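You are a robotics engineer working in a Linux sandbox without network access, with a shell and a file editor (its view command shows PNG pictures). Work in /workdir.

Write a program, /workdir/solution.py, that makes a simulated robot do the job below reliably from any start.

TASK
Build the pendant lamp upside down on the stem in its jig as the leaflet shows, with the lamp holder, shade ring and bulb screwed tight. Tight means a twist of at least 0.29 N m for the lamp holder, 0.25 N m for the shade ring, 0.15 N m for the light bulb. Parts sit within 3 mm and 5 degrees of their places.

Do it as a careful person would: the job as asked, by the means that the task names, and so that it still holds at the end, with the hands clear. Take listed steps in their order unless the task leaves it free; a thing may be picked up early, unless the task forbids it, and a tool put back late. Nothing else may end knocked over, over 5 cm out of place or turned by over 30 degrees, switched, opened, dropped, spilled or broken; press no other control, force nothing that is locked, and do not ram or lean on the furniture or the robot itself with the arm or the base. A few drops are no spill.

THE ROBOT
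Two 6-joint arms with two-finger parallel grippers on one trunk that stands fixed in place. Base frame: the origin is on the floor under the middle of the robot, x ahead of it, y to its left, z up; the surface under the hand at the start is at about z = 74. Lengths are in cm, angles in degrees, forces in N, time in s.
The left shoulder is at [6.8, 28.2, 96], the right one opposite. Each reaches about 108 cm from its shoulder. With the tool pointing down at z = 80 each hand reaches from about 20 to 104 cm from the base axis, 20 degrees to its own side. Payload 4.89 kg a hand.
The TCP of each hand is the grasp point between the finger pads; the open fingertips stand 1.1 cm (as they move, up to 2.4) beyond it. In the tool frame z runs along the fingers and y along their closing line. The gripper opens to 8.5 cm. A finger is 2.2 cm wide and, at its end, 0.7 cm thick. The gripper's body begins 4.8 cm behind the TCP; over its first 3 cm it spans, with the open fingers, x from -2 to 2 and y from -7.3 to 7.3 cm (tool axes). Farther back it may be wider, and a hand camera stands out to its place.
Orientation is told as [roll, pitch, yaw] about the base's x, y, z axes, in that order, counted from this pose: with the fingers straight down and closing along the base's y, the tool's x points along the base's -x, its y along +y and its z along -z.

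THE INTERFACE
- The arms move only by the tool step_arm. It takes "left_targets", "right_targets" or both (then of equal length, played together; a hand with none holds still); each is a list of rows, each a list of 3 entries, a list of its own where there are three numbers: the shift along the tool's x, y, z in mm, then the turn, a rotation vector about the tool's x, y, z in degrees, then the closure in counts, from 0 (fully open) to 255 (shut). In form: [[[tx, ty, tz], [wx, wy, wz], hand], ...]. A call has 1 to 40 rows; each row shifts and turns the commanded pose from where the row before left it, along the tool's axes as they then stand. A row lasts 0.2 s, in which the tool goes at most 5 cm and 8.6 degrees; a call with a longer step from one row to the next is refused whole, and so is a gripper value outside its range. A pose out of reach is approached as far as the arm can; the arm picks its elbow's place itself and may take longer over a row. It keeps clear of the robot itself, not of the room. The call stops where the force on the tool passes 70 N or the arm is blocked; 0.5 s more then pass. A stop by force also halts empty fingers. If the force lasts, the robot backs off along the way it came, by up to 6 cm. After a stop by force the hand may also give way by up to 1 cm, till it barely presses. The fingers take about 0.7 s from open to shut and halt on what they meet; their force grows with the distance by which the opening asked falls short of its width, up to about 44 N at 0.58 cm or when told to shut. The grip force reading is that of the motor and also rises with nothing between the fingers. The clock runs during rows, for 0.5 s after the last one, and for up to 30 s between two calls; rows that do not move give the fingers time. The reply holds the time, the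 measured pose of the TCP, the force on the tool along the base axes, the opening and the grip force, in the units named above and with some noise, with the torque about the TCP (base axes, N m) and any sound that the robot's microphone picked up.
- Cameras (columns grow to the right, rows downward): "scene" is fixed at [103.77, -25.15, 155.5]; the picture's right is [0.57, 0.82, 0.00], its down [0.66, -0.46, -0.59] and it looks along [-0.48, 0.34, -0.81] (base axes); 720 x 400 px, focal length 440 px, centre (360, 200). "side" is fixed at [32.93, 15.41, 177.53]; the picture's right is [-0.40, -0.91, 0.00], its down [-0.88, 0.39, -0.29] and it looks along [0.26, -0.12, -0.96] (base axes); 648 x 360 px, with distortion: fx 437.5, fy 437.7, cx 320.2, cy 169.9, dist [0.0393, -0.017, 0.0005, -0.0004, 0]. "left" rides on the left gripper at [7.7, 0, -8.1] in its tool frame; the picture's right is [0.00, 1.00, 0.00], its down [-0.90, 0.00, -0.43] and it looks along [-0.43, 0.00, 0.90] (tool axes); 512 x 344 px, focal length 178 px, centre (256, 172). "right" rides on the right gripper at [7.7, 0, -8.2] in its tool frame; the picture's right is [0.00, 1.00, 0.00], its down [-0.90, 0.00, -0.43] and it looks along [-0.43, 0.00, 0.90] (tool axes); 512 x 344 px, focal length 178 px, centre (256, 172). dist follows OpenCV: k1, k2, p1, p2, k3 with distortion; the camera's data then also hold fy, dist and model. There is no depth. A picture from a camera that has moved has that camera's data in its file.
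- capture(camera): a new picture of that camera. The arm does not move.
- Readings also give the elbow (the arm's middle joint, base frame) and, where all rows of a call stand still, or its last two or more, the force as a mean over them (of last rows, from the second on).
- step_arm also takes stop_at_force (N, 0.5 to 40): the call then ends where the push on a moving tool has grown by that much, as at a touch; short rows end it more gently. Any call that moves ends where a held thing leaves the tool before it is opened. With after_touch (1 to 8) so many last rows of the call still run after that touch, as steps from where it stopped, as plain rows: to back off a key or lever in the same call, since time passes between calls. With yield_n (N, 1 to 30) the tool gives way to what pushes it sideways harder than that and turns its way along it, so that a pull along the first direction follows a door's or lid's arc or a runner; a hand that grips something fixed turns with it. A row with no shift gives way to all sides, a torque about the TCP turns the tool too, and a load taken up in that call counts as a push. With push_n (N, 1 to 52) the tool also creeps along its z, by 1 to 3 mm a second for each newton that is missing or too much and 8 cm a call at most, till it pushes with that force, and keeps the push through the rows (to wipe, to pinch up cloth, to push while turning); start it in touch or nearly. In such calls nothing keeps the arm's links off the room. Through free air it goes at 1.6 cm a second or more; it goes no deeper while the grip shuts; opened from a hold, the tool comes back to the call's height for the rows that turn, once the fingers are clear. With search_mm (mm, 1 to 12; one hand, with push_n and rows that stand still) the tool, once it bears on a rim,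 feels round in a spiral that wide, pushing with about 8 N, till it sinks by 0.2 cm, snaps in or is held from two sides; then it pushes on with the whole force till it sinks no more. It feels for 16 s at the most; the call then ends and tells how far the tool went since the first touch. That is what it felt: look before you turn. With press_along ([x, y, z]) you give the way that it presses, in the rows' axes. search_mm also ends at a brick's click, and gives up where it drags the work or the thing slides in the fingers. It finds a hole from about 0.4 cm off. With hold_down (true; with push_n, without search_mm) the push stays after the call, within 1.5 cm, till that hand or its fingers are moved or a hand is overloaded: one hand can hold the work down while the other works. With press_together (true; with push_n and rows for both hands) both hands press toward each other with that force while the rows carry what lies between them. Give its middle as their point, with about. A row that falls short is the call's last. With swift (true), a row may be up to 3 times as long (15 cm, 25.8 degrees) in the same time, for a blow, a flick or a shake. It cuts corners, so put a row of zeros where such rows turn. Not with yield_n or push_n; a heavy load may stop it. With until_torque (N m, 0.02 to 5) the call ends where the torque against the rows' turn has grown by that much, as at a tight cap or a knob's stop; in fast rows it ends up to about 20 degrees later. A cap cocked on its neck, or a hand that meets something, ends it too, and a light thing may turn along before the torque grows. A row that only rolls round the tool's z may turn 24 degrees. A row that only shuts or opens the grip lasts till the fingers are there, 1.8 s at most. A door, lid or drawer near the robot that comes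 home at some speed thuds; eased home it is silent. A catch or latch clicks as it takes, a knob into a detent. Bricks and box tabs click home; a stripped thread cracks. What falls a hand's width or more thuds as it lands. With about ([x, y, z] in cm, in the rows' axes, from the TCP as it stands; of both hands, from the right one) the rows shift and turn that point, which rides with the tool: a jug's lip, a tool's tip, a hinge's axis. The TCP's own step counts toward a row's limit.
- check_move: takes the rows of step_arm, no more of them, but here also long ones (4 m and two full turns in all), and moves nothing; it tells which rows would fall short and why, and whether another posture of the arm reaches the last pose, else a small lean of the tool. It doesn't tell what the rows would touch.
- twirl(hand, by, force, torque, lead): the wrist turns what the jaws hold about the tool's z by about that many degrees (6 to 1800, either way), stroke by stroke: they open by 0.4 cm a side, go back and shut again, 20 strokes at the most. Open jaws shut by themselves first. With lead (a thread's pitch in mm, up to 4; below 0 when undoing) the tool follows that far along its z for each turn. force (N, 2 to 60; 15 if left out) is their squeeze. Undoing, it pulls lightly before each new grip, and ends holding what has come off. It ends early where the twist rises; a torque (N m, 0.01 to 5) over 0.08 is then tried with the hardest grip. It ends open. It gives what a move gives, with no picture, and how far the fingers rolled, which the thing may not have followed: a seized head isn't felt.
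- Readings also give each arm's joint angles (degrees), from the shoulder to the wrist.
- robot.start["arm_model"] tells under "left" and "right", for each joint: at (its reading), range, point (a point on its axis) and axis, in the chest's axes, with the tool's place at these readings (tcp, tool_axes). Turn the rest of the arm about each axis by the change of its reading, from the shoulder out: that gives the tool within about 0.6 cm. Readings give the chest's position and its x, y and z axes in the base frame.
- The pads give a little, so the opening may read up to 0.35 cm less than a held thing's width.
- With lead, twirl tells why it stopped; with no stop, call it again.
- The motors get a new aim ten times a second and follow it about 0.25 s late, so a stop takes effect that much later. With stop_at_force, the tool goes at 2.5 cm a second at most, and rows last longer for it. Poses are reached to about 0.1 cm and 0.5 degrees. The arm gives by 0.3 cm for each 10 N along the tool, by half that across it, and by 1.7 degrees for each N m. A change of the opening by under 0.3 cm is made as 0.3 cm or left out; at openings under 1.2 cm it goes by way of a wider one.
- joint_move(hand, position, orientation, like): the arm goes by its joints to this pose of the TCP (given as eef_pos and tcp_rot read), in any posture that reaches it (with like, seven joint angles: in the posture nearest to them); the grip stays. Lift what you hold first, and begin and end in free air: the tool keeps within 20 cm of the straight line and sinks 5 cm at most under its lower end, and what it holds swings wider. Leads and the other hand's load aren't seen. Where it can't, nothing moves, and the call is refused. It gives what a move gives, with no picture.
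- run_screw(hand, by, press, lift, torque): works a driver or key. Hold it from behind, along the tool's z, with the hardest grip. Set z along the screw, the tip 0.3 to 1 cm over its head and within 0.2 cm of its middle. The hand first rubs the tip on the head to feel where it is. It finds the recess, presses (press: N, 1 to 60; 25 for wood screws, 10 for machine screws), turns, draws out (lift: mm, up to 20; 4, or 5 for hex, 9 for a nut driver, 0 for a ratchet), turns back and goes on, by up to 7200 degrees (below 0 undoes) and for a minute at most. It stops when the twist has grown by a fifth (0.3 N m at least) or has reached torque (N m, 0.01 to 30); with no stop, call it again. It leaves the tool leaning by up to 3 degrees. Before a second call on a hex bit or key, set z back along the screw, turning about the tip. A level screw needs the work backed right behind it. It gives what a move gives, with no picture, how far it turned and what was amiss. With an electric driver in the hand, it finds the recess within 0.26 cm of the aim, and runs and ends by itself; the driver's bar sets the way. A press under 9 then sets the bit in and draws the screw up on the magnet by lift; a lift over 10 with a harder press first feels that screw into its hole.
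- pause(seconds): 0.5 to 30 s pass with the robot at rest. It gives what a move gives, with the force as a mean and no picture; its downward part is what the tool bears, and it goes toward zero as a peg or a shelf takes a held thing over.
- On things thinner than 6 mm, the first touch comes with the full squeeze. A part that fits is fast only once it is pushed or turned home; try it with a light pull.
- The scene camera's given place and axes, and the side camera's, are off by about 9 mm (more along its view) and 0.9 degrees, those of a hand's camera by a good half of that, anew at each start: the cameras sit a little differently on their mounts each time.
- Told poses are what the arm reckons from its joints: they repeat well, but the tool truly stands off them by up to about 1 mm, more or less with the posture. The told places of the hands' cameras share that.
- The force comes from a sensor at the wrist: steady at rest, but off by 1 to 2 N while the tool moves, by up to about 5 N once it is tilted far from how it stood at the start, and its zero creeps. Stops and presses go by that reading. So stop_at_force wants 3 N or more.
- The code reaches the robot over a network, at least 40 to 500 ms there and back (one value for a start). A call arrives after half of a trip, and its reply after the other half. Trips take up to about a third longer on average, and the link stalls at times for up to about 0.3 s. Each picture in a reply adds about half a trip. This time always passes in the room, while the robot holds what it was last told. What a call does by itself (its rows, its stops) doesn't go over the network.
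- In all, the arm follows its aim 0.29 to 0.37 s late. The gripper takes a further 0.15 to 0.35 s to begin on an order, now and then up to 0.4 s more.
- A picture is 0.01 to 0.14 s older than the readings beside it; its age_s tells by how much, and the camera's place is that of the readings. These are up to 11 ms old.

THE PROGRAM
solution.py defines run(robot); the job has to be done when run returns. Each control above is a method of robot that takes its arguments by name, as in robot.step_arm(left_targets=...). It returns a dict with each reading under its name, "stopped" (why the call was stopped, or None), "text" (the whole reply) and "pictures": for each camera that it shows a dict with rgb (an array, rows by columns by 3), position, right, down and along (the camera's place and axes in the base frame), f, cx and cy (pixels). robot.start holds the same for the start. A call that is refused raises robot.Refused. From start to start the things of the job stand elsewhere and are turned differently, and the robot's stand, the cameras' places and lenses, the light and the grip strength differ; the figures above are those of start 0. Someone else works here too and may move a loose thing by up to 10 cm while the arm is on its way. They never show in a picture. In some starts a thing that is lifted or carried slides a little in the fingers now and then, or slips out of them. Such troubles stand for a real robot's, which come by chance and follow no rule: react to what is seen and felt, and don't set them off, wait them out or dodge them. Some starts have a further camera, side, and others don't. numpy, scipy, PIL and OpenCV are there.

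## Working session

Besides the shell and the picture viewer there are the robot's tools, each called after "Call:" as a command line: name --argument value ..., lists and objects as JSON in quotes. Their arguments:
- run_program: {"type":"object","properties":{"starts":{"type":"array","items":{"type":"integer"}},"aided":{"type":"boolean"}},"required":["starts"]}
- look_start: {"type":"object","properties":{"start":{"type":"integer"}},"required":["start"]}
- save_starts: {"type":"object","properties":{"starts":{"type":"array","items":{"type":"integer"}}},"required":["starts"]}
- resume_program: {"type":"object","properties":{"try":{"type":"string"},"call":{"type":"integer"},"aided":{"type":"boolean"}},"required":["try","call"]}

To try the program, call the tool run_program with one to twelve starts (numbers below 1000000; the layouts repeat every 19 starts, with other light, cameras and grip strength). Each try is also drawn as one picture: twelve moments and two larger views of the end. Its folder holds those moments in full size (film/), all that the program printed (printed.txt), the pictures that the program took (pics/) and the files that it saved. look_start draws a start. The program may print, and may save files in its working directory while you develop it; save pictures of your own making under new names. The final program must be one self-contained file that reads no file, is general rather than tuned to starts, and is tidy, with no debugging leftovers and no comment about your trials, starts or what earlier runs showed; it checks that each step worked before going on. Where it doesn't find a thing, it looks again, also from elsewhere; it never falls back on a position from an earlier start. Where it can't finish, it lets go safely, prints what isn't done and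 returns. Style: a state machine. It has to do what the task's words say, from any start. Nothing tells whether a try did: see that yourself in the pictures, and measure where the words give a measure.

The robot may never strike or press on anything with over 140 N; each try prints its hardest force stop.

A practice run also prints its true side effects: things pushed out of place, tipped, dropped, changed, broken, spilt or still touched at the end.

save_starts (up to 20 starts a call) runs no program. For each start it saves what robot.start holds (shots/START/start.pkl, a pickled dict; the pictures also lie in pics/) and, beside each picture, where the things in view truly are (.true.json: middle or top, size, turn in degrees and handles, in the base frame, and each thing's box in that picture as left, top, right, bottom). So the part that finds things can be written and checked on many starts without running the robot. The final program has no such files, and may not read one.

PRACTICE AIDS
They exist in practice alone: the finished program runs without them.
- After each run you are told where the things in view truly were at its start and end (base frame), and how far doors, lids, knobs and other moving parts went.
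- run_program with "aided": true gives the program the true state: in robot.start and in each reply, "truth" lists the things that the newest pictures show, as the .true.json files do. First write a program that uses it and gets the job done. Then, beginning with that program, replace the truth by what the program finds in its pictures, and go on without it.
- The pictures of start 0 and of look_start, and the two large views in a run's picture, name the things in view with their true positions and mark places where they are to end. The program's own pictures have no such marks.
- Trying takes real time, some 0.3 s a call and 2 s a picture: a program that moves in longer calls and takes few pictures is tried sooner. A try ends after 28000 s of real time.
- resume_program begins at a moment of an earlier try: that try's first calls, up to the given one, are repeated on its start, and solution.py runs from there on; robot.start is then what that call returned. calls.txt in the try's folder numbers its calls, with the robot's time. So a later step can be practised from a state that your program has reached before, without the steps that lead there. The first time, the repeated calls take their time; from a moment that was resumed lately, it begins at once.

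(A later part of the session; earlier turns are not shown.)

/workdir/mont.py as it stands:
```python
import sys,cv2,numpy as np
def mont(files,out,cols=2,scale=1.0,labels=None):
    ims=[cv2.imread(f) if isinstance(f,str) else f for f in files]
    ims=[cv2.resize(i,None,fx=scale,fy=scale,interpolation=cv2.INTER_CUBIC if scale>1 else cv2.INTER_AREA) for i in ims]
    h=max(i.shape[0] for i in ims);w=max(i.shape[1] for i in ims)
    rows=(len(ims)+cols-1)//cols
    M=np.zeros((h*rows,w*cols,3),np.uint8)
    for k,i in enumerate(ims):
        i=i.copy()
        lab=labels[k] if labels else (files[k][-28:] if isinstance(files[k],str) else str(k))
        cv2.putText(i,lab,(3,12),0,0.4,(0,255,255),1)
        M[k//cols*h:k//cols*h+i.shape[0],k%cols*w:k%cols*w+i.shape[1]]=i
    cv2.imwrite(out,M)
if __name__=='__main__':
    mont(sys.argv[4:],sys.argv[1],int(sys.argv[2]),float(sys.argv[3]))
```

```bash
cd /workdir; cat $(ls -d runs/* | tail -1)/printed.txt | cut -c1-170 | head -85
```

```text
 t=3.0 right [58.06, -41.98, 80.01] [0.0, 0.0, 0.0] F [-0.1, 0.0, 0.5] T [-0.01, -0.02, 0.01] gap 8.51 0.0 [-14.9, 22.6, 0.0, 119.7, 142.3, 90.0, -14.9] None
g0 t=5.5 right [57.98, -42.01, 77.19] [0.0, 0.0, 0.0] F [-0.1, -0.1, 0.4] T [0.01, -0.02, 0.02] gap 8.51 0.0 [-15.0, 26.1, 0.0, 120.6, 146.7, 90.0, -15.0] None
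STOP stopped in row 25 (right hand): the force on the tool changed by as much as was asked; the commanded pose now lies on the row's line, as far along as the tool got
  touch t=11.1 right [57.98, -42.04, 75.06] [0.0, 0.0, 0.0] F [0.1, 0.4, 1.2] T [-0.07, 0.0, 0.01] gap 8.51 0.7 [-15.0, 29.0, 0.0, 120.9, 149.9, 90.0, -15.0] stopped in r
    [57.98, -42.04, 75.06] [0.02, 0.4, 0.67]
time_s: 12.3
left_eef_pos: [64.08, 32.12, 100.8]
left_tcp_rot: [0.0, 0.1, 0.0]
left_ft_force: [0.0, -0.2, -0.5]
left_mean force: [-0.1, -0.05, -0.24]
left_ft_torque: [0.01, -0.01, -0.01]
left_finger_gap: 8.51
left_finger_force: 0.0
left_joint angles: [-3.5, 13.8, 0.0, 94.4, 108.2, 90.1, -3.5]
left_elbow: [16.21, 41.91, 137.31]
right_eef_pos: [57.98, -42.04, 75.06]
right_tcp_rot: [0.0, 0.0, 0.0]
right_ft_force: [0.0, 0.5, 0.6]
right_mean force: [0.02, 0.4, 0.67]
right_ft_torque: [-0.07, 0.0, 0.01]
right_finger_gap: 8.51
right_finger_force: 0.2
right_joint angles: [-15.0, 29.0, 0.0, 120.9, 149.9, 90.0, -15.0]
right_elbow: [26.09, -46.6, 133.2]
chest position: [-0.01, 0.0, 96.01]
chest axes: [[1.0, 0.0, 0.0], [0.0, 1.0, 0.0], [0.0, 0.0, 1.0]]
g40 t=16.2 right [57.99, -42.04, 77.17] [0.0, 0.0, 0.0] F [0.0, -0.2, 0.2] T [0.02, 0.0, 0.0] gap 7.23 0.1 [-15.0, 26.1, 0.0, 120.6, 146.7, 90.0, -15.0] None
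STOP stopped in row 20 (right hand): the force on the tool changed by as much as was asked; the commanded pose now lies on the row's line, as far along as the tool got
  touch t=20.8 right [58.0, -42.04, 75.54] [0.0, 0.0, 0.0] F [0.1, -0.1, 0.6] T [0.0, -0.04, 0.01] gap 7.23 0.3 [-15.0, 28.3, 0.0, 120.9, 149.2, 90.0, -15.0] stopped in r
    [58.0, -42.04, 75.54] [0.08, -0.08, 0.67]
g80 t=25.9 right [58.05, -41.98, 77.21] [0.0, 0.0, 0.0] F [0.2, 0.2, 0.3] T [-0.03, 0.01, 0.01] gap 5.84 0.0 [-14.9, 26.2, 0.0, 120.5, 146.7, 90.0, -14.9] None
STOP stopped in row 16 (right hand): the force on the tool changed by as much as was asked; the commanded pose now lies on the row's line, as far along as the tool got
  touch t=29.8 right [58.07, -42.03, 75.92] [0.0, 0.0, 0.0] F [0.3, 0.1, 0.7] T [-0.02, 0.01, 0.0] gap 5.84 0.0 [-14.9, 27.9, 0.0, 120.7, 148.6, 90.0, -14.9] stopped in r
    [58.07, -42.03, 75.92] [0.11, 0.1, 0.27]
g100 t=34.9 right [58.0, -41.98, 77.2] [0.0, 0.0, 0.0] F [-0.1, -0.3, 0.2] T [0.02, -0.03, 0.0] gap 5.25 0.1 [-14.9, 26.1, 0.0, 120.6, 146.7, 90.0, -14.9] None
STOP stopped in row 15 (right hand): the force on the tool changed by as much as was asked; the commanded pose now lies on the row's line, as far along as the tool got
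  touch t=38.7 right [58.02, -41.97, 76.04] [0.0, 0.0, 0.0] F [0.2, -0.2, 0.3] T [0.02, 0.02, 0.01] gap 5.25 0.0 [-14.9, 27.7, 0.0, 120.7, 148.4, 90.0, -14.9] stopped in 
    [58.02, -41.97, 76.04] [0.09, -0.07, 0.05]
g120 t=43.8 right [58.06, -41.95, 77.17] [0.0, 0.0, 0.0] F [-0.1, -0.1, -0.2] T [0.01, -0.03, 0.01] gap 4.51 0.0 [-14.9, 26.2, 0.0, 120.5, 146.7, 90.0, -14.9] None
STOP stopped in row 14 (right hand): the force on the tool changed by as much as was asked; the commanded pose now lies on the row's line, as far along as the tool got
  touch t=47.2 right [58.06, -41.95, 76.18] [0.0, 0.0, 0.0] F [0.1, -0.2, 0.2] T [0.03, -0.01, 0.01] gap 4.51 0.1 [-14.9, 27.5, 0.0, 120.7, 148.2, 90.0, -14.9] stopped in
    [58.06, -41.96, 76.18] [-0.13, -0.18, 0.09]
g160 t=52.3 right [58.04, -41.98, 77.25] [0.0, 0.0, 0.0] F [0.4, -0.2, 0.2] T [0.01, 0.07, -0.01] gap 3.23 0.1 [-14.9, 26.1, 0.0, 120.5, 146.6, 90.0, -14.9] None
STOP stopped in row 11 (right hand): the force on the tool changed by as much as was asked; the commanded pose now lies on the row's line, as far along as the tool got
  touch t=55.2 right [58.03, -41.97, 76.32] [0.0, 0.0, 0.0] F [-0.1, 0.1, 0.7] T [-0.02, -0.01, -0.01] gap 3.23 0.0 [-14.9, 27.3, 0.0, 120.7, 148.0, 90.0, -14.9] stopped 
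    [58.03, -41.97, 76.32] [-0.06, 0.01, 0.3]
g200 t=60.5 right [58.03, -41.98, 77.25] [0.0, 0.0, 0.0] F [0.3, 0.2, 0.0] T [-0.02, 0.04, 0.01] gap 1.84 0.1 [-14.9, 26.1, 0.0, 120.5, 146.6, 90.0, -14.9] None
STOP stopped in row 12 (right hand): the force on the tool changed by as much as was asked; the commanded pose now lies on the row's line, as far along as the tool got
  touch t=63.5 right [58.02, -41.99, 76.4] [0.0, 0.0, 0.0] F [0.0, -0.3, 0.3] T [0.05, -0.03, 0.0] gap 1.84 0.1 [-14.9, 27.2, 0.0, 120.7, 147.8, 90.0, -14.9] stopped in r
    [58.02, -41.99, 76.4] [-0.04, -0.39, 0.2]
g230 t=68.6 right [58.03, -42.05, 77.24] [0.0, 0.0, 0.0] F [-0.2, 0.0, 0.3] T [0.0, -0.01, -0.01] gap 0.83 0.1 [-15.0, 26.1, 0.0, 120.5, 146.6, 90.0, -15.0] None
STOP stopped in row 12 (right hand): the force on the tool changed by as much as was asked; the commanded pose now lies on the row's line, as far along as the tool got
  touch t=71.6 right [58.02, -42.07, 76.42] [0.0, 0.0, 0.0] F [0.1, 0.0, 0.7] T [-0.01, -0.01, 0.01] gap 0.88 0.1 [-15.0, 27.2, 0.0, 120.7, 147.8, 90.0, -15.0] stopped in
    [58.02, -42.07, 76.42] [0.11, -0.01, 0.42]
g255 t=76.7 right [57.99, -42.04, 77.2] [0.0, 0.0, 0.0] F [-0.1, 0.0, -0.3] T [-0.01, -0.02, 0.0] gap 0.0 35.9 [-15.0, 26.1, 0.0, 120.6, 146.7, 90.0, -15.0] None
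STOP stopped in row 11 (right hand): the force on the tool changed by as much as was asked; the commanded pose now lies on the row's line, as far along as the tool got
  touch t=79.6 right [57.97, -42.03, 76.37] [0.0, 0.0, 0.0] F [0.0, -0.1, 0.5] T [0.03, 0.0, 0.0] gap 0.0 35.6 [-15.0, 27.2, 0.0, 120.7, 147.9, 90.0, -15.0] stopped in ro
    [57.97, -42.04, 76.37] [0.14, -0.12, 0.1]
d0.1 t=83.2 right [58.04, -41.97, 78.02] [0.0, 0.0, 0.0] F [-0.1, -0.1, -0.5] T [0.0, -0.01, -0.02] gap 0.0 35.4 [-14.9, 25.1, 0.0, 120.3, 145.4, 90.0, -14.9] None
d0.1 t=84.7 right [58.04, -41.97, 78.02] [0.0, 0.0, 0.0] F [0.2, -0.3, -0.5] T [0.03, 0.02, -0.02] gap 0.0 35.4 [-14.9, 25.1, 0.0, 120.3, 145.4, 90.0, -14.9] None
d0.2 t=86.2 right [58.04, -41.97, 78.02] [0.0, 0.0, 0.0] F [0.1, -0.3, -0.7] T [0.03, 0.01, -0.02] gap 0.0 35.3 [-14.9, 25.1, 0.0, 120.3, 145.4, 90.0, -14.9] None
d-0.2 t=87.6 right [58.04, -41.97, 78.02] [0.0, 0.0, 0.0] F [0.1, -0.2, -0.7] T [0.02, 0.02, -0.01] gap 0.0 35.3 [-14.9, 25.1, 0.0, 120.3, 145.4, 90.0, -14.9] None
d-0.2 t=89.0 right [58.04, -41.97, 78.02] [0.0, 0.0, 0.0] F [0.2, -0.2, -0.7] T [0.01, 0.02, -0.01] gap 0.0 35.8 [-14.9, 25.1, 0.0, 120.3, 145.4, 90.0, -14.9] None
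d0.5 t=90.5 right [58.04, -41.97, 78.02] [0.0, 0.0, 0.0] F [-0.2, -0.2, -0.5] T [0.01, -0.04, -0.01] gap 0.0 35.4 [-14.9, 25.1, 0.0, 120.3, 145.4, 90.0, -14.9] None
d-0.5 t=91.9 right [58.04, -41.97, 78.02] [0.0, 0.0, 0.0] F [0.2, -0.3, -0.5] T [0.03, 0.03, -0.03] gap 0.0 35.4 [-14.9, 25.1, 0.0, 120.3, 145.4, 90.0, -14.9] None
d1.0 t=93.4 right [57.94, -41.95, 78.01] [0.0, 0.0, 0.0] F [0.3, -0.2, -0.3] T [0.03, 0.05, -0.02] gap 0.0 36.0 [-14.9, 25.0, 0.0, 120.5, 145.4, 90.0, -14.9] None
d-1.0 t=94.8 right [58.02, -42.04, 78.0] [0.0, 0.0, 0.0] F [0.0, -0.4, -0.4] T [0.04, -0.01, -0.02] gap 0.0 35.6 [-15.0, 25.1, 0.0, 120.3, 145.4, 90.0, -15.0] None
d0.0 t=96.2 right [58.02, -42.04, 78.01] [0.0, 0.0, 0.0] F [0.1, -0.3, -0.1] T [0.03, 0.01, -0.02] gap 0.0 35.7 [-15.0, 25.1, 0.0, 120.3, 145.4, 90.0, -15.0] None
d0.0 t=97.7 right [58.02, -42.04, 78.01] [0.0, 0.0, 0.0] F [0.0, -0.3, -0.5] T [0.04, 0.0, -0.01] gap 0.0 35.3 [-15.0, 25.1, 0.0, 120.3, 145.4, 90.0, -15.0] None
a t=101.1 right [61.99, 5.06, 89.97] [-0.1, 0.1, 0.0] F [0.1, -0.5, -0.1] T [0.07, -0.01, -0.01] gap 0.0 35.5 [29.5, 37.6, 0.0, 75.6, 113.1, 90.1, 29.5] None
  b t=102.3 right [61.99, 5.04, 89.99] [0.0, 0.0, 0.0] F [0.1, -0.9, 0.0] T [0.12, 0.0, -0.02] gap 0.0 35.3 [29.5, 37.6, 0.0, 75.7, 113.3, 90.0, 29.5] None
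  c t=103.3 right [61.99, 5.04, 89.99] [0.0, 0.0, 0.0] F [0.4, -0.9, -0.2] T [0.12, 0.03, -0.01] gap 0.0 35.3 [29.5, 37.6, 0.0, 75.7, 113.3, 90.0, 29.5] None
  d t=104.4 right [62.1, 4.98, 90.0] [0.0, 0.0, 0.0] F [-0.2, -0.5, -0.1] T [0.06, -0.05, 0.0] gap 0.0 35.4 [29.4, 37.6, 0.0, 75.7, 113.3, 90.0, 29.4] None
a t=107.6 right [62.03, 5.03, 90.0] [0.1, 0.0, 89.8] F [-0.2, -0.2, -0.6] T [0.03, -0.02, 0.0] gap 0.0 35.5 [29.4, 37.6, 0.0, 75.6, 113.1, 89.9, -60.4] None
  b t=108.8 right [62.03, 5.03, 90.0] [0.1, 0.0, 89.8] F [0.1, -0.4, -0.5] T [0.05, 0.02, 0.0] gap 0.0 35.4 [29.4, 37.6, 0.0, 75.6, 113.1, 89.9, -60.3] None
  c t=109.9 right [61.96, 4.95, 90.01] [0.1, 0.0, 90.3] F [-0.2, 0.0, -0.4] T [-0.01, -0.02, -0.01] gap 0.0 34.8 [29.4, 37.5, 0.0, 75.9, 113.2, 89.9, -60.9] None
  d t=110.9 right [62.01, 5.04, 90.0] [-0.3, 0.3, 89.8] F [0.4, -0.1, -0.6] T [0.02, 0.05, -0.01] gap 0.0 35.8 [29.6, 37.5, 0.0, 75.8, 113.5, 90.4, -60.2] None
a t=114.2 right [50.01, -19.97, 84.94] [0.5, -0.1, 0.1] F [0.0, 0.3, -0.1] T [-0.05, 0.0, 0.0] gap 0.0 35.9 [10.6, 13.6, 0.0, 122.4, 136.1, 89.6, 10.5] None
  b t=115.3 right [50.01, -19.95, 84.93] [0.4, 0.0, 0.1] F [-0.1, 0.6, -0.2] T [-0.07, -0.01, 0.0] gap 0.0 35.5 [10.6, 13.6, 0.0, 122.4, 136.1, 89.6, 10.5] None
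  c t=116.3 right [50.0, -20.07, 84.97] [0.0, 0.3, 0.1] F [-0.1, 0.4, -0.1] T [-0.07, 0.01, -0.01] gap 0.0 35.7 [10.6, 13.7, 0.0, 122.1, 135.5, 89.9, 10.6] None
  d t=117.4 right [50.05, -19.98, 84.96] [-0.3, -0.2, 0.1] F [-0.1, 0.1, -0.3] T [-0.01, -0.01, 0.0] gap 0.0 35.1 [10.9, 13.7, 0.0, 122.1, 136.0, 90.3, 10.9] None
```

```bash
cd /workdir; cat > dev/lib1.py <<'E'
import math, time, pickle
import numpy as np
from scipy.spatial.transform import Rotation as Rot
R0 = np.diag([-1.0, 1.0, -1.0])
def rpy_to_R(rpy):
    return Rot.from_euler('xyz', rpy, degrees=True).as_matrix() @ R0
def R_to_rpy(R):
    return Rot.from_matrix(R @ R0).as_euler('xyz', degrees=True)
def rotv(v): return Rot.from_rotvec(v, degrees=True).as_matrix()
def down(yaw=0): return rpy_to_R([0,0,yaw])
def tip(g): return 1.06 + math.sqrt(5.715**2 - (g/2-.5)**2) - 4.308
def counts(g): return int(np.clip(round(255*(1-g/8.51)),0,255))
LOG=[]
class Arm:
    def __init__(s, robot, h):
        s.r = robot; s.h = h; s.st = robot.start; s.p, s.R = s.pose(); s.g = counts(s.gap) if s.st[h+'_finger_force']<5 else 255
    def pose(s): return np.array(s.st[s.h + '_eef_pos'], float), rpy_to_R(s.st[s.h + '_tcp_rot'])
    gap = property(lambda s: s.st[s.h+'_finger_gap'])
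    def sync(s): s.p, s.R = s.pose()
    def sync_axial(s):
        p,R=s.pose(); z=s.R[:,2]; s.p=s.p+z*(z@(p-s.p)); s.R=s.R@rotv([0,0,np.degrees(np.arctan2(s.R[:,1]@R[:,0],s.R[:,0]@R[:,0]))])
    def step(s, rows, **kw):
        s.st = s.r.step_arm(**{s.h + '_targets': rows}, **kw); return s.st['stopped']
    def move(s, p, R=None, step=4.0, turn=8.0, hold=0, **kw):
        p = np.array(p, float); R = s.R if R is None else R
        rv = Rot.from_matrix(s.R.T @ R).as_rotvec(degrees=True)
        n = max(1, math.ceil(max(np.linalg.norm(p - s.p) / step, np.linalg.norm(rv) / turn)))
        rows = []; Q = s.R
        for i in range(n):
            rows.append([(Q.T @ (p - s.p) / n * 10).tolist(), (rv / n).tolist(), s.g]); Q = Q @ rotv(rv/n)
        rows += [[[0,0,0],[0,0,0],s.g]] * hold
        for i in range(0, len(rows), 40):
            if s.step(rows[i:i+40], **kw):
                print('   STOP', s.st['stopped'][:150])
                if 'as much as was asked' in s.st['stopped']:
                    d=(p-s.p)/np.linalg.norm(p-s.p); s.p=s.p+d*(d@(s.pose()[0]-s.p))
                else: s.sync()
                return s.st['stopped']
        s.p, s.R = p, R
    def up(s, z, **kw): return s.move([s.p[0], s.p[1], z], **kw)
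    def grip(s, gap):
        s.g = counts(gap); s.step([[[0,0,0],[0,0,0],s.g]])
    def cap(s, tag='', c=None):
        pic = s.r.capture(camera=c or s.h)['pictures'][c or s.h]
        LOG.append(dict(tag=tag, hand=c or s.h, pic=pic, pose=s.pose(), gap=s.gap)); pickle.dump(LOG, open('log.pkl','wb')); return pic
    def show(s, tag='', extra=False):
        h=s.h; st=s.st
        print(tag, 't=%.1f' % st['time_s'], h[0], st[h+'_eef_pos'], st[h+'_tcp_rot'], 'F', st[h+'_ft_force'], 'T', st[h+'_ft_torque'], 'gap', st[h+'_finger_gap'], st[h+'_finger_force'])
        for l in st['text'].split('\n'):
            if not l.startswith(('left_','right_','chest','time_s','left joints','right joints')): print('      |', l[:260])
    def twirl(s, **kw):
        s.st = s.r.twirl(hand=s.h, **kw); s.sync_axial(); s.g = counts(s.gap); s.show('twirl %s' % kw)
    def push(s, n, rows=5, **kw):
        s.step([[[0,0,0],[0,0,0],s.g]]*rows, push_n=n, **kw); s.show('push %s %s' % (n, kw))
        if 'search_mm' in kw: s.p=s.pose()[0]
        else: s.sync_axial()
    def pick(s, xy, width, ztip, yaw=0, safe=92, R=None):
        s.grip(min(8.5,width+2)); s.up(max(safe,s.p[2])); s.move([*xy, safe], down(yaw) if R is None else R)
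        z = 74+ztip+tip(width)
        s.up(z+3); s.cap('pre'); s.up(z, step=1); s.grip(0); s.show('gripped'); s.up(z+3, step=1); s.cap('held'); s.up(safe)
CAM = np.array([7.7, 0, -8.15])
def cam_pose(target, rpy, dist):
    R = rpy_to_R(rpy); along = R @ np.array([-0.43, 0, 0.903])
    return np.array(target) - along * dist - R @ CAM, R
E
cat dev/lib1.py > solution.py; cat >> solution.py <<'E'
def run(robot):
    l = Arm(robot,'left'); r = Arm(robot,'right')
    SL=np.array([61.95,5.07]); SR=np.array([61.97,5.02])
    r.pick([71.49,-2.85],2.4,0.3); off=tip(2.4)-0.3+0.0
    off=tip(2.4)+0.3
    r.move([*SR,92]); r.up(74+7.5+0.6+off); r.cap('hover'); r.show('hover')
    r.up(74+4.2+off, step=0.15, stop_at_force=5); r.show('down')
    r.grip(4); r.up(92); r.cap('after'); r.move([55,-35,100])
    l.pick([47.99,8.80],5.8,0.5); off=tip(5.8)+0.5
    l.move([*SL,92]); l.up(74+7.5+0.6+off); l.cap('hover'); l.show('hover')
    l.up(74+6.0+off, step=0.15, stop_at_force=5); l.show('down')
    l.grip(7.2); l.up(92); l.cap('after')
    l.pick([48.65,22.62],3.9,3.8,safe=94); off=tip(3.9)+3.8
    l.move([*SL,94]); l.up(74+7.5+1.2+off); l.cap('hover'); l.show('hover')
    l.up(74+6.0+off, step=0.15, stop_at_force=5); l.show('down')
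    l.push(8)
    for k in range(6):
        l.step([[[0,0,0],[0,0,12],255]]*2, push_n=6, until_torque=0.2); l.show('turn'); l.sync_axial()
    l.cap('turned')
E
```

```text
(no output)
```

Call:
run_program --starts '[0]' --aided true

```text
start 0: the program ran to its end; ended at 80 s after 57 calls; force stops 0; side effects: pd holder is still touched; picture: runs/005_start0/film.png
truly, at the start (base frame, cm): brass spacer middle [71.5, -2.9, 74.9], turned -50.0 degrees; brass cup middle [48.0, 8.7, 75.0], turned -126.0 degrees; fibre washer middle [44.9, -5.4, 74.2], turned -90.0 degrees; fibre washer middle [62.2, -17.1, 74.2], turned -97.0 degrees; glass shade middle [68.4, 25.4, 75.8], turned 113.0 degrees; lamp holder middle [48.7, 22.6, 77.0], turned -176.0 degrees; shade ring middle [72.9, -20.0, 74.7], turned 126.0 degrees; light bulb middle [52.3, -7.3, 75.9], turned 115.0 degrees; pendant leaflet middle [92.9, 7.9, 87.3], turned -86.0 degrees
truly, at the end (base frame, cm): brass spacer middle [62.0, 5.0, 79.5], turned -55.0 degrees; brass cup middle [62.0, 5.0, 81.4], turned -126.0 degrees; fibre washer middle [44.9, -5.4, 74.2], turned -90.0 degrees; fibre washer middle [62.2, -17.1, 74.2], turned -97.0 degrees; glass shade middle [68.4, 25.4, 75.8], turned 113.0 degrees; lamp holder middle [62.0, 5.0, 84.2], turned 41.0 degrees; shade ring middle [72.9, -20.0, 74.7], turned 126.0 degrees; light bulb middle [52.3, -7.3, 75.9], turned 115.0 degrees; pendant leaflet middle [92.9, 7.9, 87.3], turned -86.0 degrees
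37 43.8
   STOP stopped in row 26 (right hand): the force on the tool changed by as much as was asked; the commanded pose now lies on the row's line, as far along as 
down t=22.1 r [62.02, 5.06, 81.38] [0.0, 0.0, 0.0] F [0.2, -0.3, 1.3] T [0.05, 0.02, 0.0] gap 2.37 44.2
      | stopped in row 26 (right hand): the force on the tool changed by as much as was asked; the commanded pose now lies on the row's line, as far along as the tool got
gripped t=38.9 l [47.95, 8.85, 76.42] [0.1, 0.0, 0.0] F [0.5, -0.2, 0.3] T [0.02, 0.08, -0.01] gap 5.76 43.4
hover t=45.1 l [61.98, 5.16, 84.51] [0.1, 0.0, 0.0] F [0.7, -0.4, -0.5] T [0.05, 0.08, 0.02] gap 5.76 43.5
   STOP stopped in row 14 (left hand): the force on the tool changed by as much as was asked; the commanded pose now lies on the row's line, as far along as t
down t=49.0 l [61.98, 5.09, 82.81] [0.1, 0.0, 0.0] F [0.4, -0.4, 0.4] T [0.05, 0.04, 0.01] gap 5.76 43.3
      | stopped in row 14 (left hand): the force on the tool changed by as much as was asked; the commanded pose now lies on the row's line, as far along as the tool got
gripped t=61.1 l [48.61, 22.74, 80.11] [0.1, 0.0, 0.0] F [0.4, 0.3, 0.4] T [-0.03, 0.11, 0.02] gap 3.81 43.8
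hover t=67.5 l [61.95, 5.07, 88.74] [0.1, 0.0, 0.0] F [0.5, 0.4, -0.5] T [-0.08, 0.08, 0.0] gap 3.81 43.2
   STOP stopped in row 12 (left hand): the force on the tool changed by as much as was asked; the commanded pose now lies on the row's line, as far along as t
down t=70.8 l [61.93, 5.06, 87.39] [0.0, 0.0, 0.0] F [0.0, -0.5, 0.3] T [0.0, 0.07, 0.01] gap 3.81 44.1
      | stopped in row 12 (left hand): the force on the tool changed by as much as was asked; the commanded pose now lies on the row's line, as far along as the tool got
push 8 {} t=72.7 l [61.94, 5.06, 87.39] [0.0, 0.0, 0.0] F [-2.8, -1.8, 6.8] T [0.0, 0.14, 0.0] gap 3.81 44.2
turn t=73.9 l [61.94, 5.08, 87.38] [-0.1, 0.0, -24.0] F [-2.5, -1.8, 4.4] T [0.0, 0.02, 0.04] gap 3.81 43.6
turn t=75.2 l [61.95, 5.09, 87.37] [-0.1, 0.0, -47.8] F [-1.1, -0.1, 3.9] T [0.04, 0.04, 0.05] gap 3.81 43.9
turn t=76.4 l [61.97, 5.1, 87.36] [-0.1, 0.0, -71.6] F [-1.3, 0.3, 6.3] T [0.03, 0.08, 0.06] gap 3.81 43.5
turn t=77.6 l [61.99, 5.12, 87.37] [-0.1, 0.0, -95.7] F [-0.9, 0.0, 4.4] T [-0.01, 0.04, 0.06] gap 3.81 43.6
turn t=78.9 l [62.01, 5.11, 87.36] [-0.2, 0.0, -119.7] F [-0.8, 0.2, 4.5] T [-0.07, 0.03, 0.05] gap 3.81 43.7
turn t=80.1 l [62.01, 5.1, 87.35] [-0.1, 0.0, -143.8] F [1.8, -2.6, 4.0] T [0.06, 0.04, 0.04] gap 3.81 43.4
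```

```bash
cd /workdir; cat dev/lib1.py > solution.py; cat >> solution.py <<'E'
def run(robot):
    l = Arm(robot,'left'); r = Arm(robot,'right')
    for k in range(3):
        l.twirl(by=1800, force=20, torque=0.36, lead=1.0)
        if k==0: print(l.st['text']); print([x for x in l.st])
        if 'twist' in str(l.st['text']) and 'no ' not in str(l.st['text']): break
    l.cap('turned')
E
tail -3 runs/005_start0/calls.txt
```

```text
55 78.9 s step_arm
56 80.1 s step_arm
57 80.3 s capture
```

Call:
resume_program --try "005_start0" --call 56 --aided true

```text
start 0: the program ran to its end; ended at 196 s after 3 calls; force stops 0; side effects: none; picture: runs/006_start0/film.png
truly, at the start (base frame, cm): brass spacer middle [71.5, -2.9, 74.9], turned -50.0 degrees; brass cup middle [48.0, 8.7, 75.0], turned -126.0 degrees; fibre washer middle [44.9, -5.4, 74.2], turned -90.0 degrees; fibre washer middle [62.2, -17.1, 74.2], turned -97.0 degrees; glass shade middle [68.4, 25.4, 75.8], turned 113.0 degrees; lamp holder middle [48.7, 22.6, 77.0], turned -176.0 degrees; shade ring middle [72.9, -20.0, 74.7], turned 126.0 degrees; light bulb middle [52.3, -7.3, 75.9], turned 115.0 degrees; pendant leaflet middle [92.9, 7.9, 87.3], turned -86.0 degrees
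truly, at the end (base frame, cm): brass spacer middle [62.0, 5.0, 79.5], turned -55.0 degrees; brass cup middle [62.0, 5.0, 81.4], turned -126.0 degrees; fibre washer middle [44.9, -5.4, 74.2], turned -90.0 degrees; fibre washer middle [62.2, -17.1, 74.2], turned -97.0 degrees; glass shade middle [68.4, 25.4, 75.8], turned 113.0 degrees; lamp holder middle [62.0, 5.0, 83.7], turned -165.0 degrees; shade ring middle [72.9, -20.0, 74.7], turned 126.0 degrees; light bulb middle [52.3, -7.3, 75.9], turned 115.0 degrees; pendant leaflet middle [92.9, 7.9, 87.3], turned -86.0 degrees
twirl {'by': 1800, 'force': 20, 'torque': 0.36, 'lead': 1.0} t=146.5 l [61.98, 5.06, 87.2] [0.4, -0.6, -173.1] F [-0.5, 0.4, -0.5] T [-0.08, -0.09, 0.01] gap 5.73 0.1
      | fingers rolled: 930.0
      | strokes: 6
time_s: 146.5
left_eef_pos: [61.98, 5.06, 87.2]
left_tcp_rot: [0.4, -0.6, -173.1]
left_ft_force: [-0.5, 0.4, -0.5]
left_mean force: [-0.35, 0.33, -0.56]
left_ft_torque: [-0.08, -0.09, 0.01]
left_finger_gap: 5.73
left_finger_force: 0.1
left_joint angles: [21.7, 31.9, 0.0, 89.8, 121.4, 89.4, -151.4]
left_elbow: [26.6, 33.09, 132.11]
right_eef_pos: [55.07, -34.98, 100.07]
right_tcp_rot: [0.0, 0.0, 0.0]
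right_ft_force: [0.3, 0.1, -0.1]
right_mean force: [0.28, 0.01, -0.03]
right_ft_torque: [-0.02, 0.05, -0.02]
right_finger_gap: 4.03
right_finger_force: 0.1
right_joint angles: [-7.6, 1.6, 0.0, 109.7, 111.3, 90.0, -7.6]
right_elbow: [7.31, -41.48, 138.49]
chest position: [-0.01, 0.0, 96.01]
chest axes: [[1.0, 0.0, 0.0], [0.0, 1.0, 0.0], [0.0, 0.0, 1.0]]
fingers rolled: 930.0
strokes: 6
['stopped', 'text', 'time_s', 'left_eef_pos', 'left_tcp_rot', 'left_ft_force', 'left_mean force', 'left_ft_torque', 'left_finger_gap', 'left_finger_force', 'left_joint angles', 'left_elbow', 'right_eef_pos', 'right_tcp_rot', 'right_ft_force', 'right_mean force', 'right_ft_torque', 'right_finger_gap', 'right_finger_force', 'right_joint angles', 'right_elbow', 'chest position', 'chest axes', 'fingers rolled', 'strokes', 'truth', 'pictures']
twirl {'by': 1800, 'force': 20, 'torque': 0.36, 'lead': 1.0} t=196.0 l [62.03, 5.06, 87.21] [-0.4, 0.1, 2.2] F [0.2, -0.1, -0.5] T [0.0, 0.02, -0.01] gap 5.63 0.1
      | fingers rolled: 361.0
      | strokes: 5
      | stopped: the twist at the wrist rose to the torque asked for
```

```bash
cd /workdir; cat dev/lib1.py > solution.py; cat >> solution.py <<'E'
def run(robot):
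    l = Arm(robot,'left'); r = Arm(robot,'right')
    l.move([61.97,5.07,87.2], down(60)); l.grip(0); l.show('grip')
    for k in range(40):
        l.step([[[0,0,0],[0,0,3],255]]+[[[0,0,0],[0,0,0],255]]*2); l.show('turn')
    l.cap('turned')
E
cat runs/006_start0/calls.txt | tail -4
```

```text
56 80.1 s step_arm
57 146.5 s twirl
58 196.0 s twirl
59 196.1 s capture
```

Call:
resume_program --try "006_start0" --call 58 --aided true

```text
start 0: the program ran to its end; ended at 259 s after 43 calls; force stops 0; side effects: pd holder is still touched; picture: runs/007_start0/film.png
truly, at the start (base frame, cm): brass spacer middle [71.5, -2.9, 74.9], turned -50.0 degrees; brass cup middle [48.0, 8.7, 75.0], turned -126.0 degrees; fibre washer middle [44.9, -5.4, 74.2], turned -90.0 degrees; fibre washer middle [62.2, -17.1, 74.2], turned -97.0 degrees; glass shade middle [68.4, 25.4, 75.8], turned 113.0 degrees; lamp holder middle [48.7, 22.6, 77.0], turned -176.0 degrees; shade ring middle [72.9, -20.0, 74.7], turned 126.0 degrees; light bulb middle [52.3, -7.3, 75.9], turned 115.0 degrees; pendant leaflet middle [92.9, 7.9, 87.3], turned -86.0 degrees
truly, at the end (base frame, cm): brass spacer middle [62.0, 5.0, 79.5], turned -56.0 degrees; brass cup middle [62.0, 5.0, 81.4], turned -127.0 degrees; fibre washer middle [44.9, -5.4, 74.2], turned -90.0 degrees; fibre washer middle [62.2, -17.1, 74.2], turned -97.0 degrees; glass shade middle [68.4, 25.4, 75.8], turned 113.0 degrees; lamp holder middle [62.0, 5.0, 83.7], turned -179.0 degrees; shade ring middle [72.9, -20.0, 74.7], turned 126.0 degrees; light bulb middle [52.3, -7.3, 75.9], turned 115.0 degrees; pendant leaflet middle [92.9, 7.9, 87.3], turned -86.0 degrees
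1.94, 5.04, 87.19] [0.0, -0.2, 7.1] F [2.4, -1.4, -1.3] T [-0.2, 0.05, 0.64] gap 3.84 43.8
turn t=227.9 l [61.93, 5.04, 87.18] [0.0, -0.2, 4.1] F [1.2, -0.2, -0.9] T [0.03, 0.09, 0.52] gap 3.84 43.6
turn t=229.3 l [61.94, 5.04, 87.18] [0.0, -0.2, 1.0] F [0.2, -0.2, -0.6] T [0.09, 0.05, 0.5] gap 3.84 43.6
turn t=230.8 l [61.94, 5.04, 87.18] [0.0, -0.2, -2.2] F [0.9, -0.3, -1.0] T [0.03, 0.05, 0.34] gap 3.81 44.1
turn t=232.2 l [61.94, 5.04, 87.19] [0.0, -0.2, -5.5] F [0.1, 1.4, 0.6] T [-0.12, 0.1, 0.31] gap 3.81 44.0
turn t=233.7 l [61.94, 5.05, 87.19] [0.0, -0.2, -8.3] F [0.4, 0.1, -0.5] T [-0.08, -0.09, 0.27] gap 3.76 43.9
turn t=235.1 l [61.95, 5.05, 87.19] [0.0, -0.2, -10.7] F [0.0, 0.4, 0.3] T [-0.09, 0.12, 0.68] gap 3.71 44.4
turn t=236.6 l [61.95, 5.05, 87.19] [0.1, -0.3, -13.3] F [0.6, -1.1, -0.8] T [-0.08, 0.11, 0.8] gap 3.71 43.6
turn t=238.0 l [61.95, 5.05, 87.18] [0.1, -0.3, -16.1] F [0.2, -0.6, -0.5] T [0.23, -0.1, 0.88] gap 3.76 43.7
turn t=239.4 l [61.95, 5.05, 87.18] [0.1, -0.3, -19.4] F [0.4, 0.5, -0.4] T [-0.26, 0.16, 0.75] gap 3.81 43.8
turn t=240.9 l [61.95, 5.05, 87.17] [0.1, -0.3, -22.6] F [0.7, 0.8, -0.1] T [0.03, 0.05, 0.7] gap 3.84 43.8
turn t=242.3 l [61.95, 5.05, 87.16] [0.1, -0.3, -25.9] F [0.5, 0.7, 0.1] T [0.09, -0.01, 0.62] gap 3.84 43.4
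turn t=243.8 l [61.94, 5.06, 87.16] [0.1, -0.3, -28.8] F [0.9, 0.5, -0.7] T [-0.33, 0.23, 0.46] gap 3.84 43.5
turn t=245.2 l [61.94, 5.06, 87.15] [0.1, -0.3, -31.9] F [0.3, 0.2, -0.3] T [-0.3, 0.1, 0.35] gap 3.84 43.5
turn t=247.6 l [61.94, 5.06, 87.16] [0.2, -0.3, -35.7] F [-0.3, -0.4, -0.4] T [0.45, -0.14, -0.02] gap 3.81 43.6
turn t=249.1 l [61.94, 5.06, 87.18] [0.2, -0.3, -38.6] F [0.2, 0.2, -0.4] T [-0.2, 0.12, 0.13] gap 3.76 43.6
turn t=250.5 l [61.95, 5.06, 87.19] [0.2, -0.3, -40.9] F [-0.2, -0.2, -0.3] T [-0.23, 0.02, 0.5] gap 3.71 43.7
turn t=252.0 l [61.96, 5.05, 87.19] [0.1, -0.1, -43.4] F [0.1, 0.5, -0.5] T [-0.14, 0.13, 0.87] gap 3.71 44.5
turn t=253.4 l [61.96, 5.05, 87.2] [0.1, -0.1, -45.9] F [1.3, -0.8, -0.8] T [-0.12, 0.12, 1.13] gap 3.76 43.9
turn t=254.8 l [61.97, 5.05, 87.2] [0.1, -0.1, -49.4] F [-0.8, 0.4, -0.2] T [0.01, 0.01, 0.72] gap 3.81 43.9
turn t=256.3 l [61.97, 5.05, 87.21] [0.0, -0.1, -52.6] F [-1.2, 0.1, -0.4] T [0.05, -0.16, 0.69] gap 3.81 43.5
turn t=257.7 l [61.97, 5.05, 87.21] [0.0, -0.1, -55.7] F [-0.3, 0.2, -0.8] T [-0.01, -0.11, 0.65] gap 3.84 43.9
turn t=259.2 l [61.97, 5.05, 87.22] [0.0, 0.0, -59.1] F [0.5, 0.3, -0.4] T [-0.11, 0.08, 0.54] gap 3.84 43.4
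```

```bash
cd /workdir; head -19 runs/007_start0/printed.txt | cut -c1-150
```

```text
grip t=200.1 l [61.98, 5.08, 87.22] [-0.2, 0.1, 60.3] F [3.4, -1.4, 0.3] T [0.24, 0.62, 0.05] gap 3.71 44.0
turn t=201.5 l [61.98, 5.08, 87.22] [-0.3, 0.1, 58.3] F [5.1, -3.1, -0.4] T [0.17, 0.39, 0.55] gap 3.71 43.8
turn t=202.9 l [61.99, 5.09, 87.22] [-0.2, 0.1, 55.7] F [4.0, -2.4, -0.5] T [-0.23, -0.09, 0.76] gap 3.71 44.0
turn t=204.4 l [62.03, 5.1, 87.24] [-0.3, 0.1, 52.8] F [5.0, -2.7, -0.3] T [0.13, 0.33, 0.84] gap 3.71 44.0
turn t=206.0 l [62.04, 5.1, 87.23] [-0.3, 0.1, 49.9] F [5.3, -1.0, -0.3] T [-0.12, -0.15, 1.02] gap 3.76 43.4
turn t=207.5 l [62.02, 5.06, 87.23] [-0.2, 0.0, 46.9] F [4.2, -1.1, -0.1] T [-0.11, -0.02, 0.94] gap 3.76 43.4
turn t=209.0 l [62.05, 5.1, 87.22] [-0.3, -0.1, 43.8] F [4.3, -0.1, 0.1] T [-0.06, 0.02, 0.76] gap 3.81 43.4
turn t=210.4 l [62.02, 5.06, 87.21] [-0.2, -0.2, 40.4] F [3.4, -2.6, -0.5] T [-0.07, 0.09, 0.67] gap 3.84 43.8
turn t=211.8 l [62.03, 5.07, 87.2] [-0.3, -0.2, 37.1] F [4.8, -0.5, -0.7] T [-0.1, -0.11, 0.58] gap 3.84 44.3
turn t=213.3 l [62.03, 5.06, 87.2] [-0.2, -0.2, 34.0] F [4.1, -3.0, -0.9] T [0.07, 0.02, 0.52] gap 3.84 43.4
turn t=214.7 l [62.03, 5.06, 87.2] [-0.2, -0.2, 30.9] F [4.5, -2.7, -0.7] T [0.0, 0.09, 0.45] gap 3.84 43.8
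turn t=216.2 l [62.01, 5.05, 87.2] [-0.3, -0.3, 27.8] F [3.5, -2.8, -0.4] T [-0.02, 0.08, 0.34] gap 3.81 43.8
turn t=217.6 l [61.95, 5.03, 87.19] [-0.1, -0.2, 24.4] F [2.7, -2.1, -0.2] T [-0.04, 0.12, 0.18] gap 3.76 43.9
turn t=219.1 l [61.95, 5.03, 87.2] [-0.1, -0.2, 22.2] F [0.5, -0.3, -0.6] T [-0.05, 0.06, 0.44] gap 3.71 43.7
turn t=220.5 l [61.97, 5.04, 87.2] [0.0, -0.2, 19.5] F [0.4, 0.0, -1.0] T [-0.12, -0.04, 0.8] gap 3.71 43.7
turn t=222.0 l [61.95, 5.04, 87.2] [-0.1, -0.2, 17.2] F [1.8, -2.0, -0.6] T [-0.05, 0.0, 1.05] gap 3.76 44.0
turn t=223.4 l [61.95, 5.04, 87.19] [-0.1, -0.2, 13.5] F [0.3, -0.1, -0.6] T [-0.15, -0.03, 0.74] gap 3.81 43.5
turn t=225.0 l [61.96, 5.04, 87.19] [0.0, -0.2, 10.5] F [0.9, -0.3, -0.5] T [0.08, 0.04, 0.66] gap 3.81 43.5
turn t=226.4 l [61.94, 5.04, 87.19] [0.0, -0.2, 7.1] F [2.4, -1.4, -1.3] T [-0.2, 0.05, 0.64] gap 3.84 43.8
```

```bash
cd /workdir; cat dev/lib1.py > solution.py; cat >> solution.py <<'E'
def run(robot):
    l = Arm(robot,'left'); r = Arm(robot,'right')
    SL=np.array([61.95,5.07]); SR=np.array([61.97,5.02])
    l.move([*SL,l.p[2]],down(2)); l.up(96); l.cap('after'); l.move([60,35,100],down(0))
    r.pick([44.885,-5.335],5.5,0.06,safe=94); off=tip(5.5)+0.06
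    r.move([*SR,94]); r.up(74+12.7+0.6+off); r.cap('hover'); r.show('hover')
    r.up(74+8.8+off, step=0.15, stop_at_force=4); r.show('down')
    r.grip(6.5); r.up(96); r.cap('after'); r.move([55,-35,100])
    c=np.array([68.35,25.43])
    l.pick(c+[0,7.9],0.3,2.2,safe=96); off=tip(0.3)+2.2
    l.move([*(SL+[0,7.9]),96]); l.up(74+12.7+1.6+off); l.cap('hover'); l.show('hover')
    l.cap('scene','scene'); l.cap('side','side')
    p,R=cam_pose([62,5,90],[0,-50,90],28); r.move([p[0],p[1],100],R); r.move(p); r.cap('sideview')
E
```

```text
(no output)
```

Call:
resume_program --try "006_start0" --call 58 --aided true

```text
start 0: the program ran to its end; ended at 253 s after 40 calls; force stops 0; side effects: pd shade is still touched; picture: runs/008_start0/film.png
truly, at the start (base frame, cm): brass spacer middle [71.5, -2.9, 74.9], turned -50.0 degrees; brass cup middle [48.0, 8.7, 75.0], turned -126.0 degrees; fibre washer middle [44.9, -5.4, 74.2], turned -90.0 degrees; fibre washer middle [62.2, -17.1, 74.2], turned -97.0 degrees; glass shade middle [68.4, 25.4, 75.8], turned 113.0 degrees; lamp holder middle [48.7, 22.6, 77.0], turned -176.0 degrees; shade ring middle [72.9, -20.0, 74.7], turned 126.0 degrees; light bulb middle [52.3, -7.3, 75.9], turned 115.0 degrees; pendant leaflet middle [92.9, 7.9, 87.3], turned -86.0 degrees
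truly, at the end (base frame, cm): brass spacer middle [62.0, 5.0, 79.5], turned -55.0 degrees; brass cup middle [62.0, 5.0, 81.4], turned -126.0 degrees; fibre washer middle [62.0, 5.1, 83.3], turned -90.0 degrees; fibre washer middle [62.2, -17.1, 74.2], turned -97.0 degrees; glass shade middle [61.5, 5.4, 88.9], turned 111.0 degrees; lamp holder middle [62.0, 5.0, 83.7], turned -165.0 degrees; shade ring middle [72.9, -20.0, 74.7], turned 126.0 degrees; light bulb middle [52.3, -7.3, 75.9], turned 115.0 degrees; pendant leaflet middle [92.9, 7.9, 87.3], turned -86.0 degrees
gripped t=212.2 r [44.87, -5.31, 76.09] [0.0, 0.0, 0.0] F [0.2, -0.1, 0.1] T [0.0, 0.02, 0.0] gap 5.47 44.1
hover t=218.7 r [62.03, 5.07, 89.37] [0.0, 0.0, 0.0] F [0.3, 0.0, 0.0] T [-0.01, 0.03, 0.0] gap 5.47 43.5
   STOP stopped in row 30 (right hand): the force on the tool changed by as much as was asked; the commanded pose now lies on the row's line, as far along as 
down t=225.8 r [62.0, 5.08, 85.17] [0.0, 0.0, 0.0] F [0.0, 0.3, 1.1] T [0.0, -0.05, 0.0] gap 5.47 43.7
      | stopped in row 30 (right hand): the force on the tool changed by as much as was asked; the commanded pose now lies on the row's line, as far along as the tool got
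gripped t=241.1 l [68.3, 33.31, 78.75] [-0.7, -0.2, 0.2] F [1.1, 0.1, 1.7] T [-0.47, -0.05, 0.15] gap 0.64 42.7
hover t=247.5 l [61.76, 12.95, 92.97] [0.1, -0.1, -0.1] F [0.5, 0.3, -2.0] T [0.09, 0.06, -0.02] gap 0.51 41.7
```

```bash
cd /workdir; cat > dev/showlog.py <<'E'
import sys,glob; sys.path[:0]=['.']
import pickle,cv2
from mont import mont
d=sorted(glob.glob('runs/*'))[-1] if sys.argv[1]=='last' else glob.glob('runs/'+sys.argv[1]+'*')[0]
L=pickle.load(open(d+'/log.pkl','rb')); idx=[int(a) for a in sys.argv[4:]] or range(len(L))
mont([L[i]['pic']['rgb'][...,::-1].copy()[:344,:512] for i in idx],'v/a.png',int(sys.argv[2]),float(sys.argv[3]),[str(i)+L[i]['tag'] for i in idx]); print(d,[(i,l['tag']) for i,l in enumerate(L)])
E
python3 dev/showlog.py last 3 1.1 1 2 3 4 5 6 7 8 10
```

```text
runs/008_start0 [(0, 'after'), (1, 'pre'), (2, 'held'), (3, 'hover'), (4, 'after'), (5, 'pre'), (6, 'held'), (7, 'hover'), (8, 'scene'), (9, 'side'), (10, 'sideview')]
```

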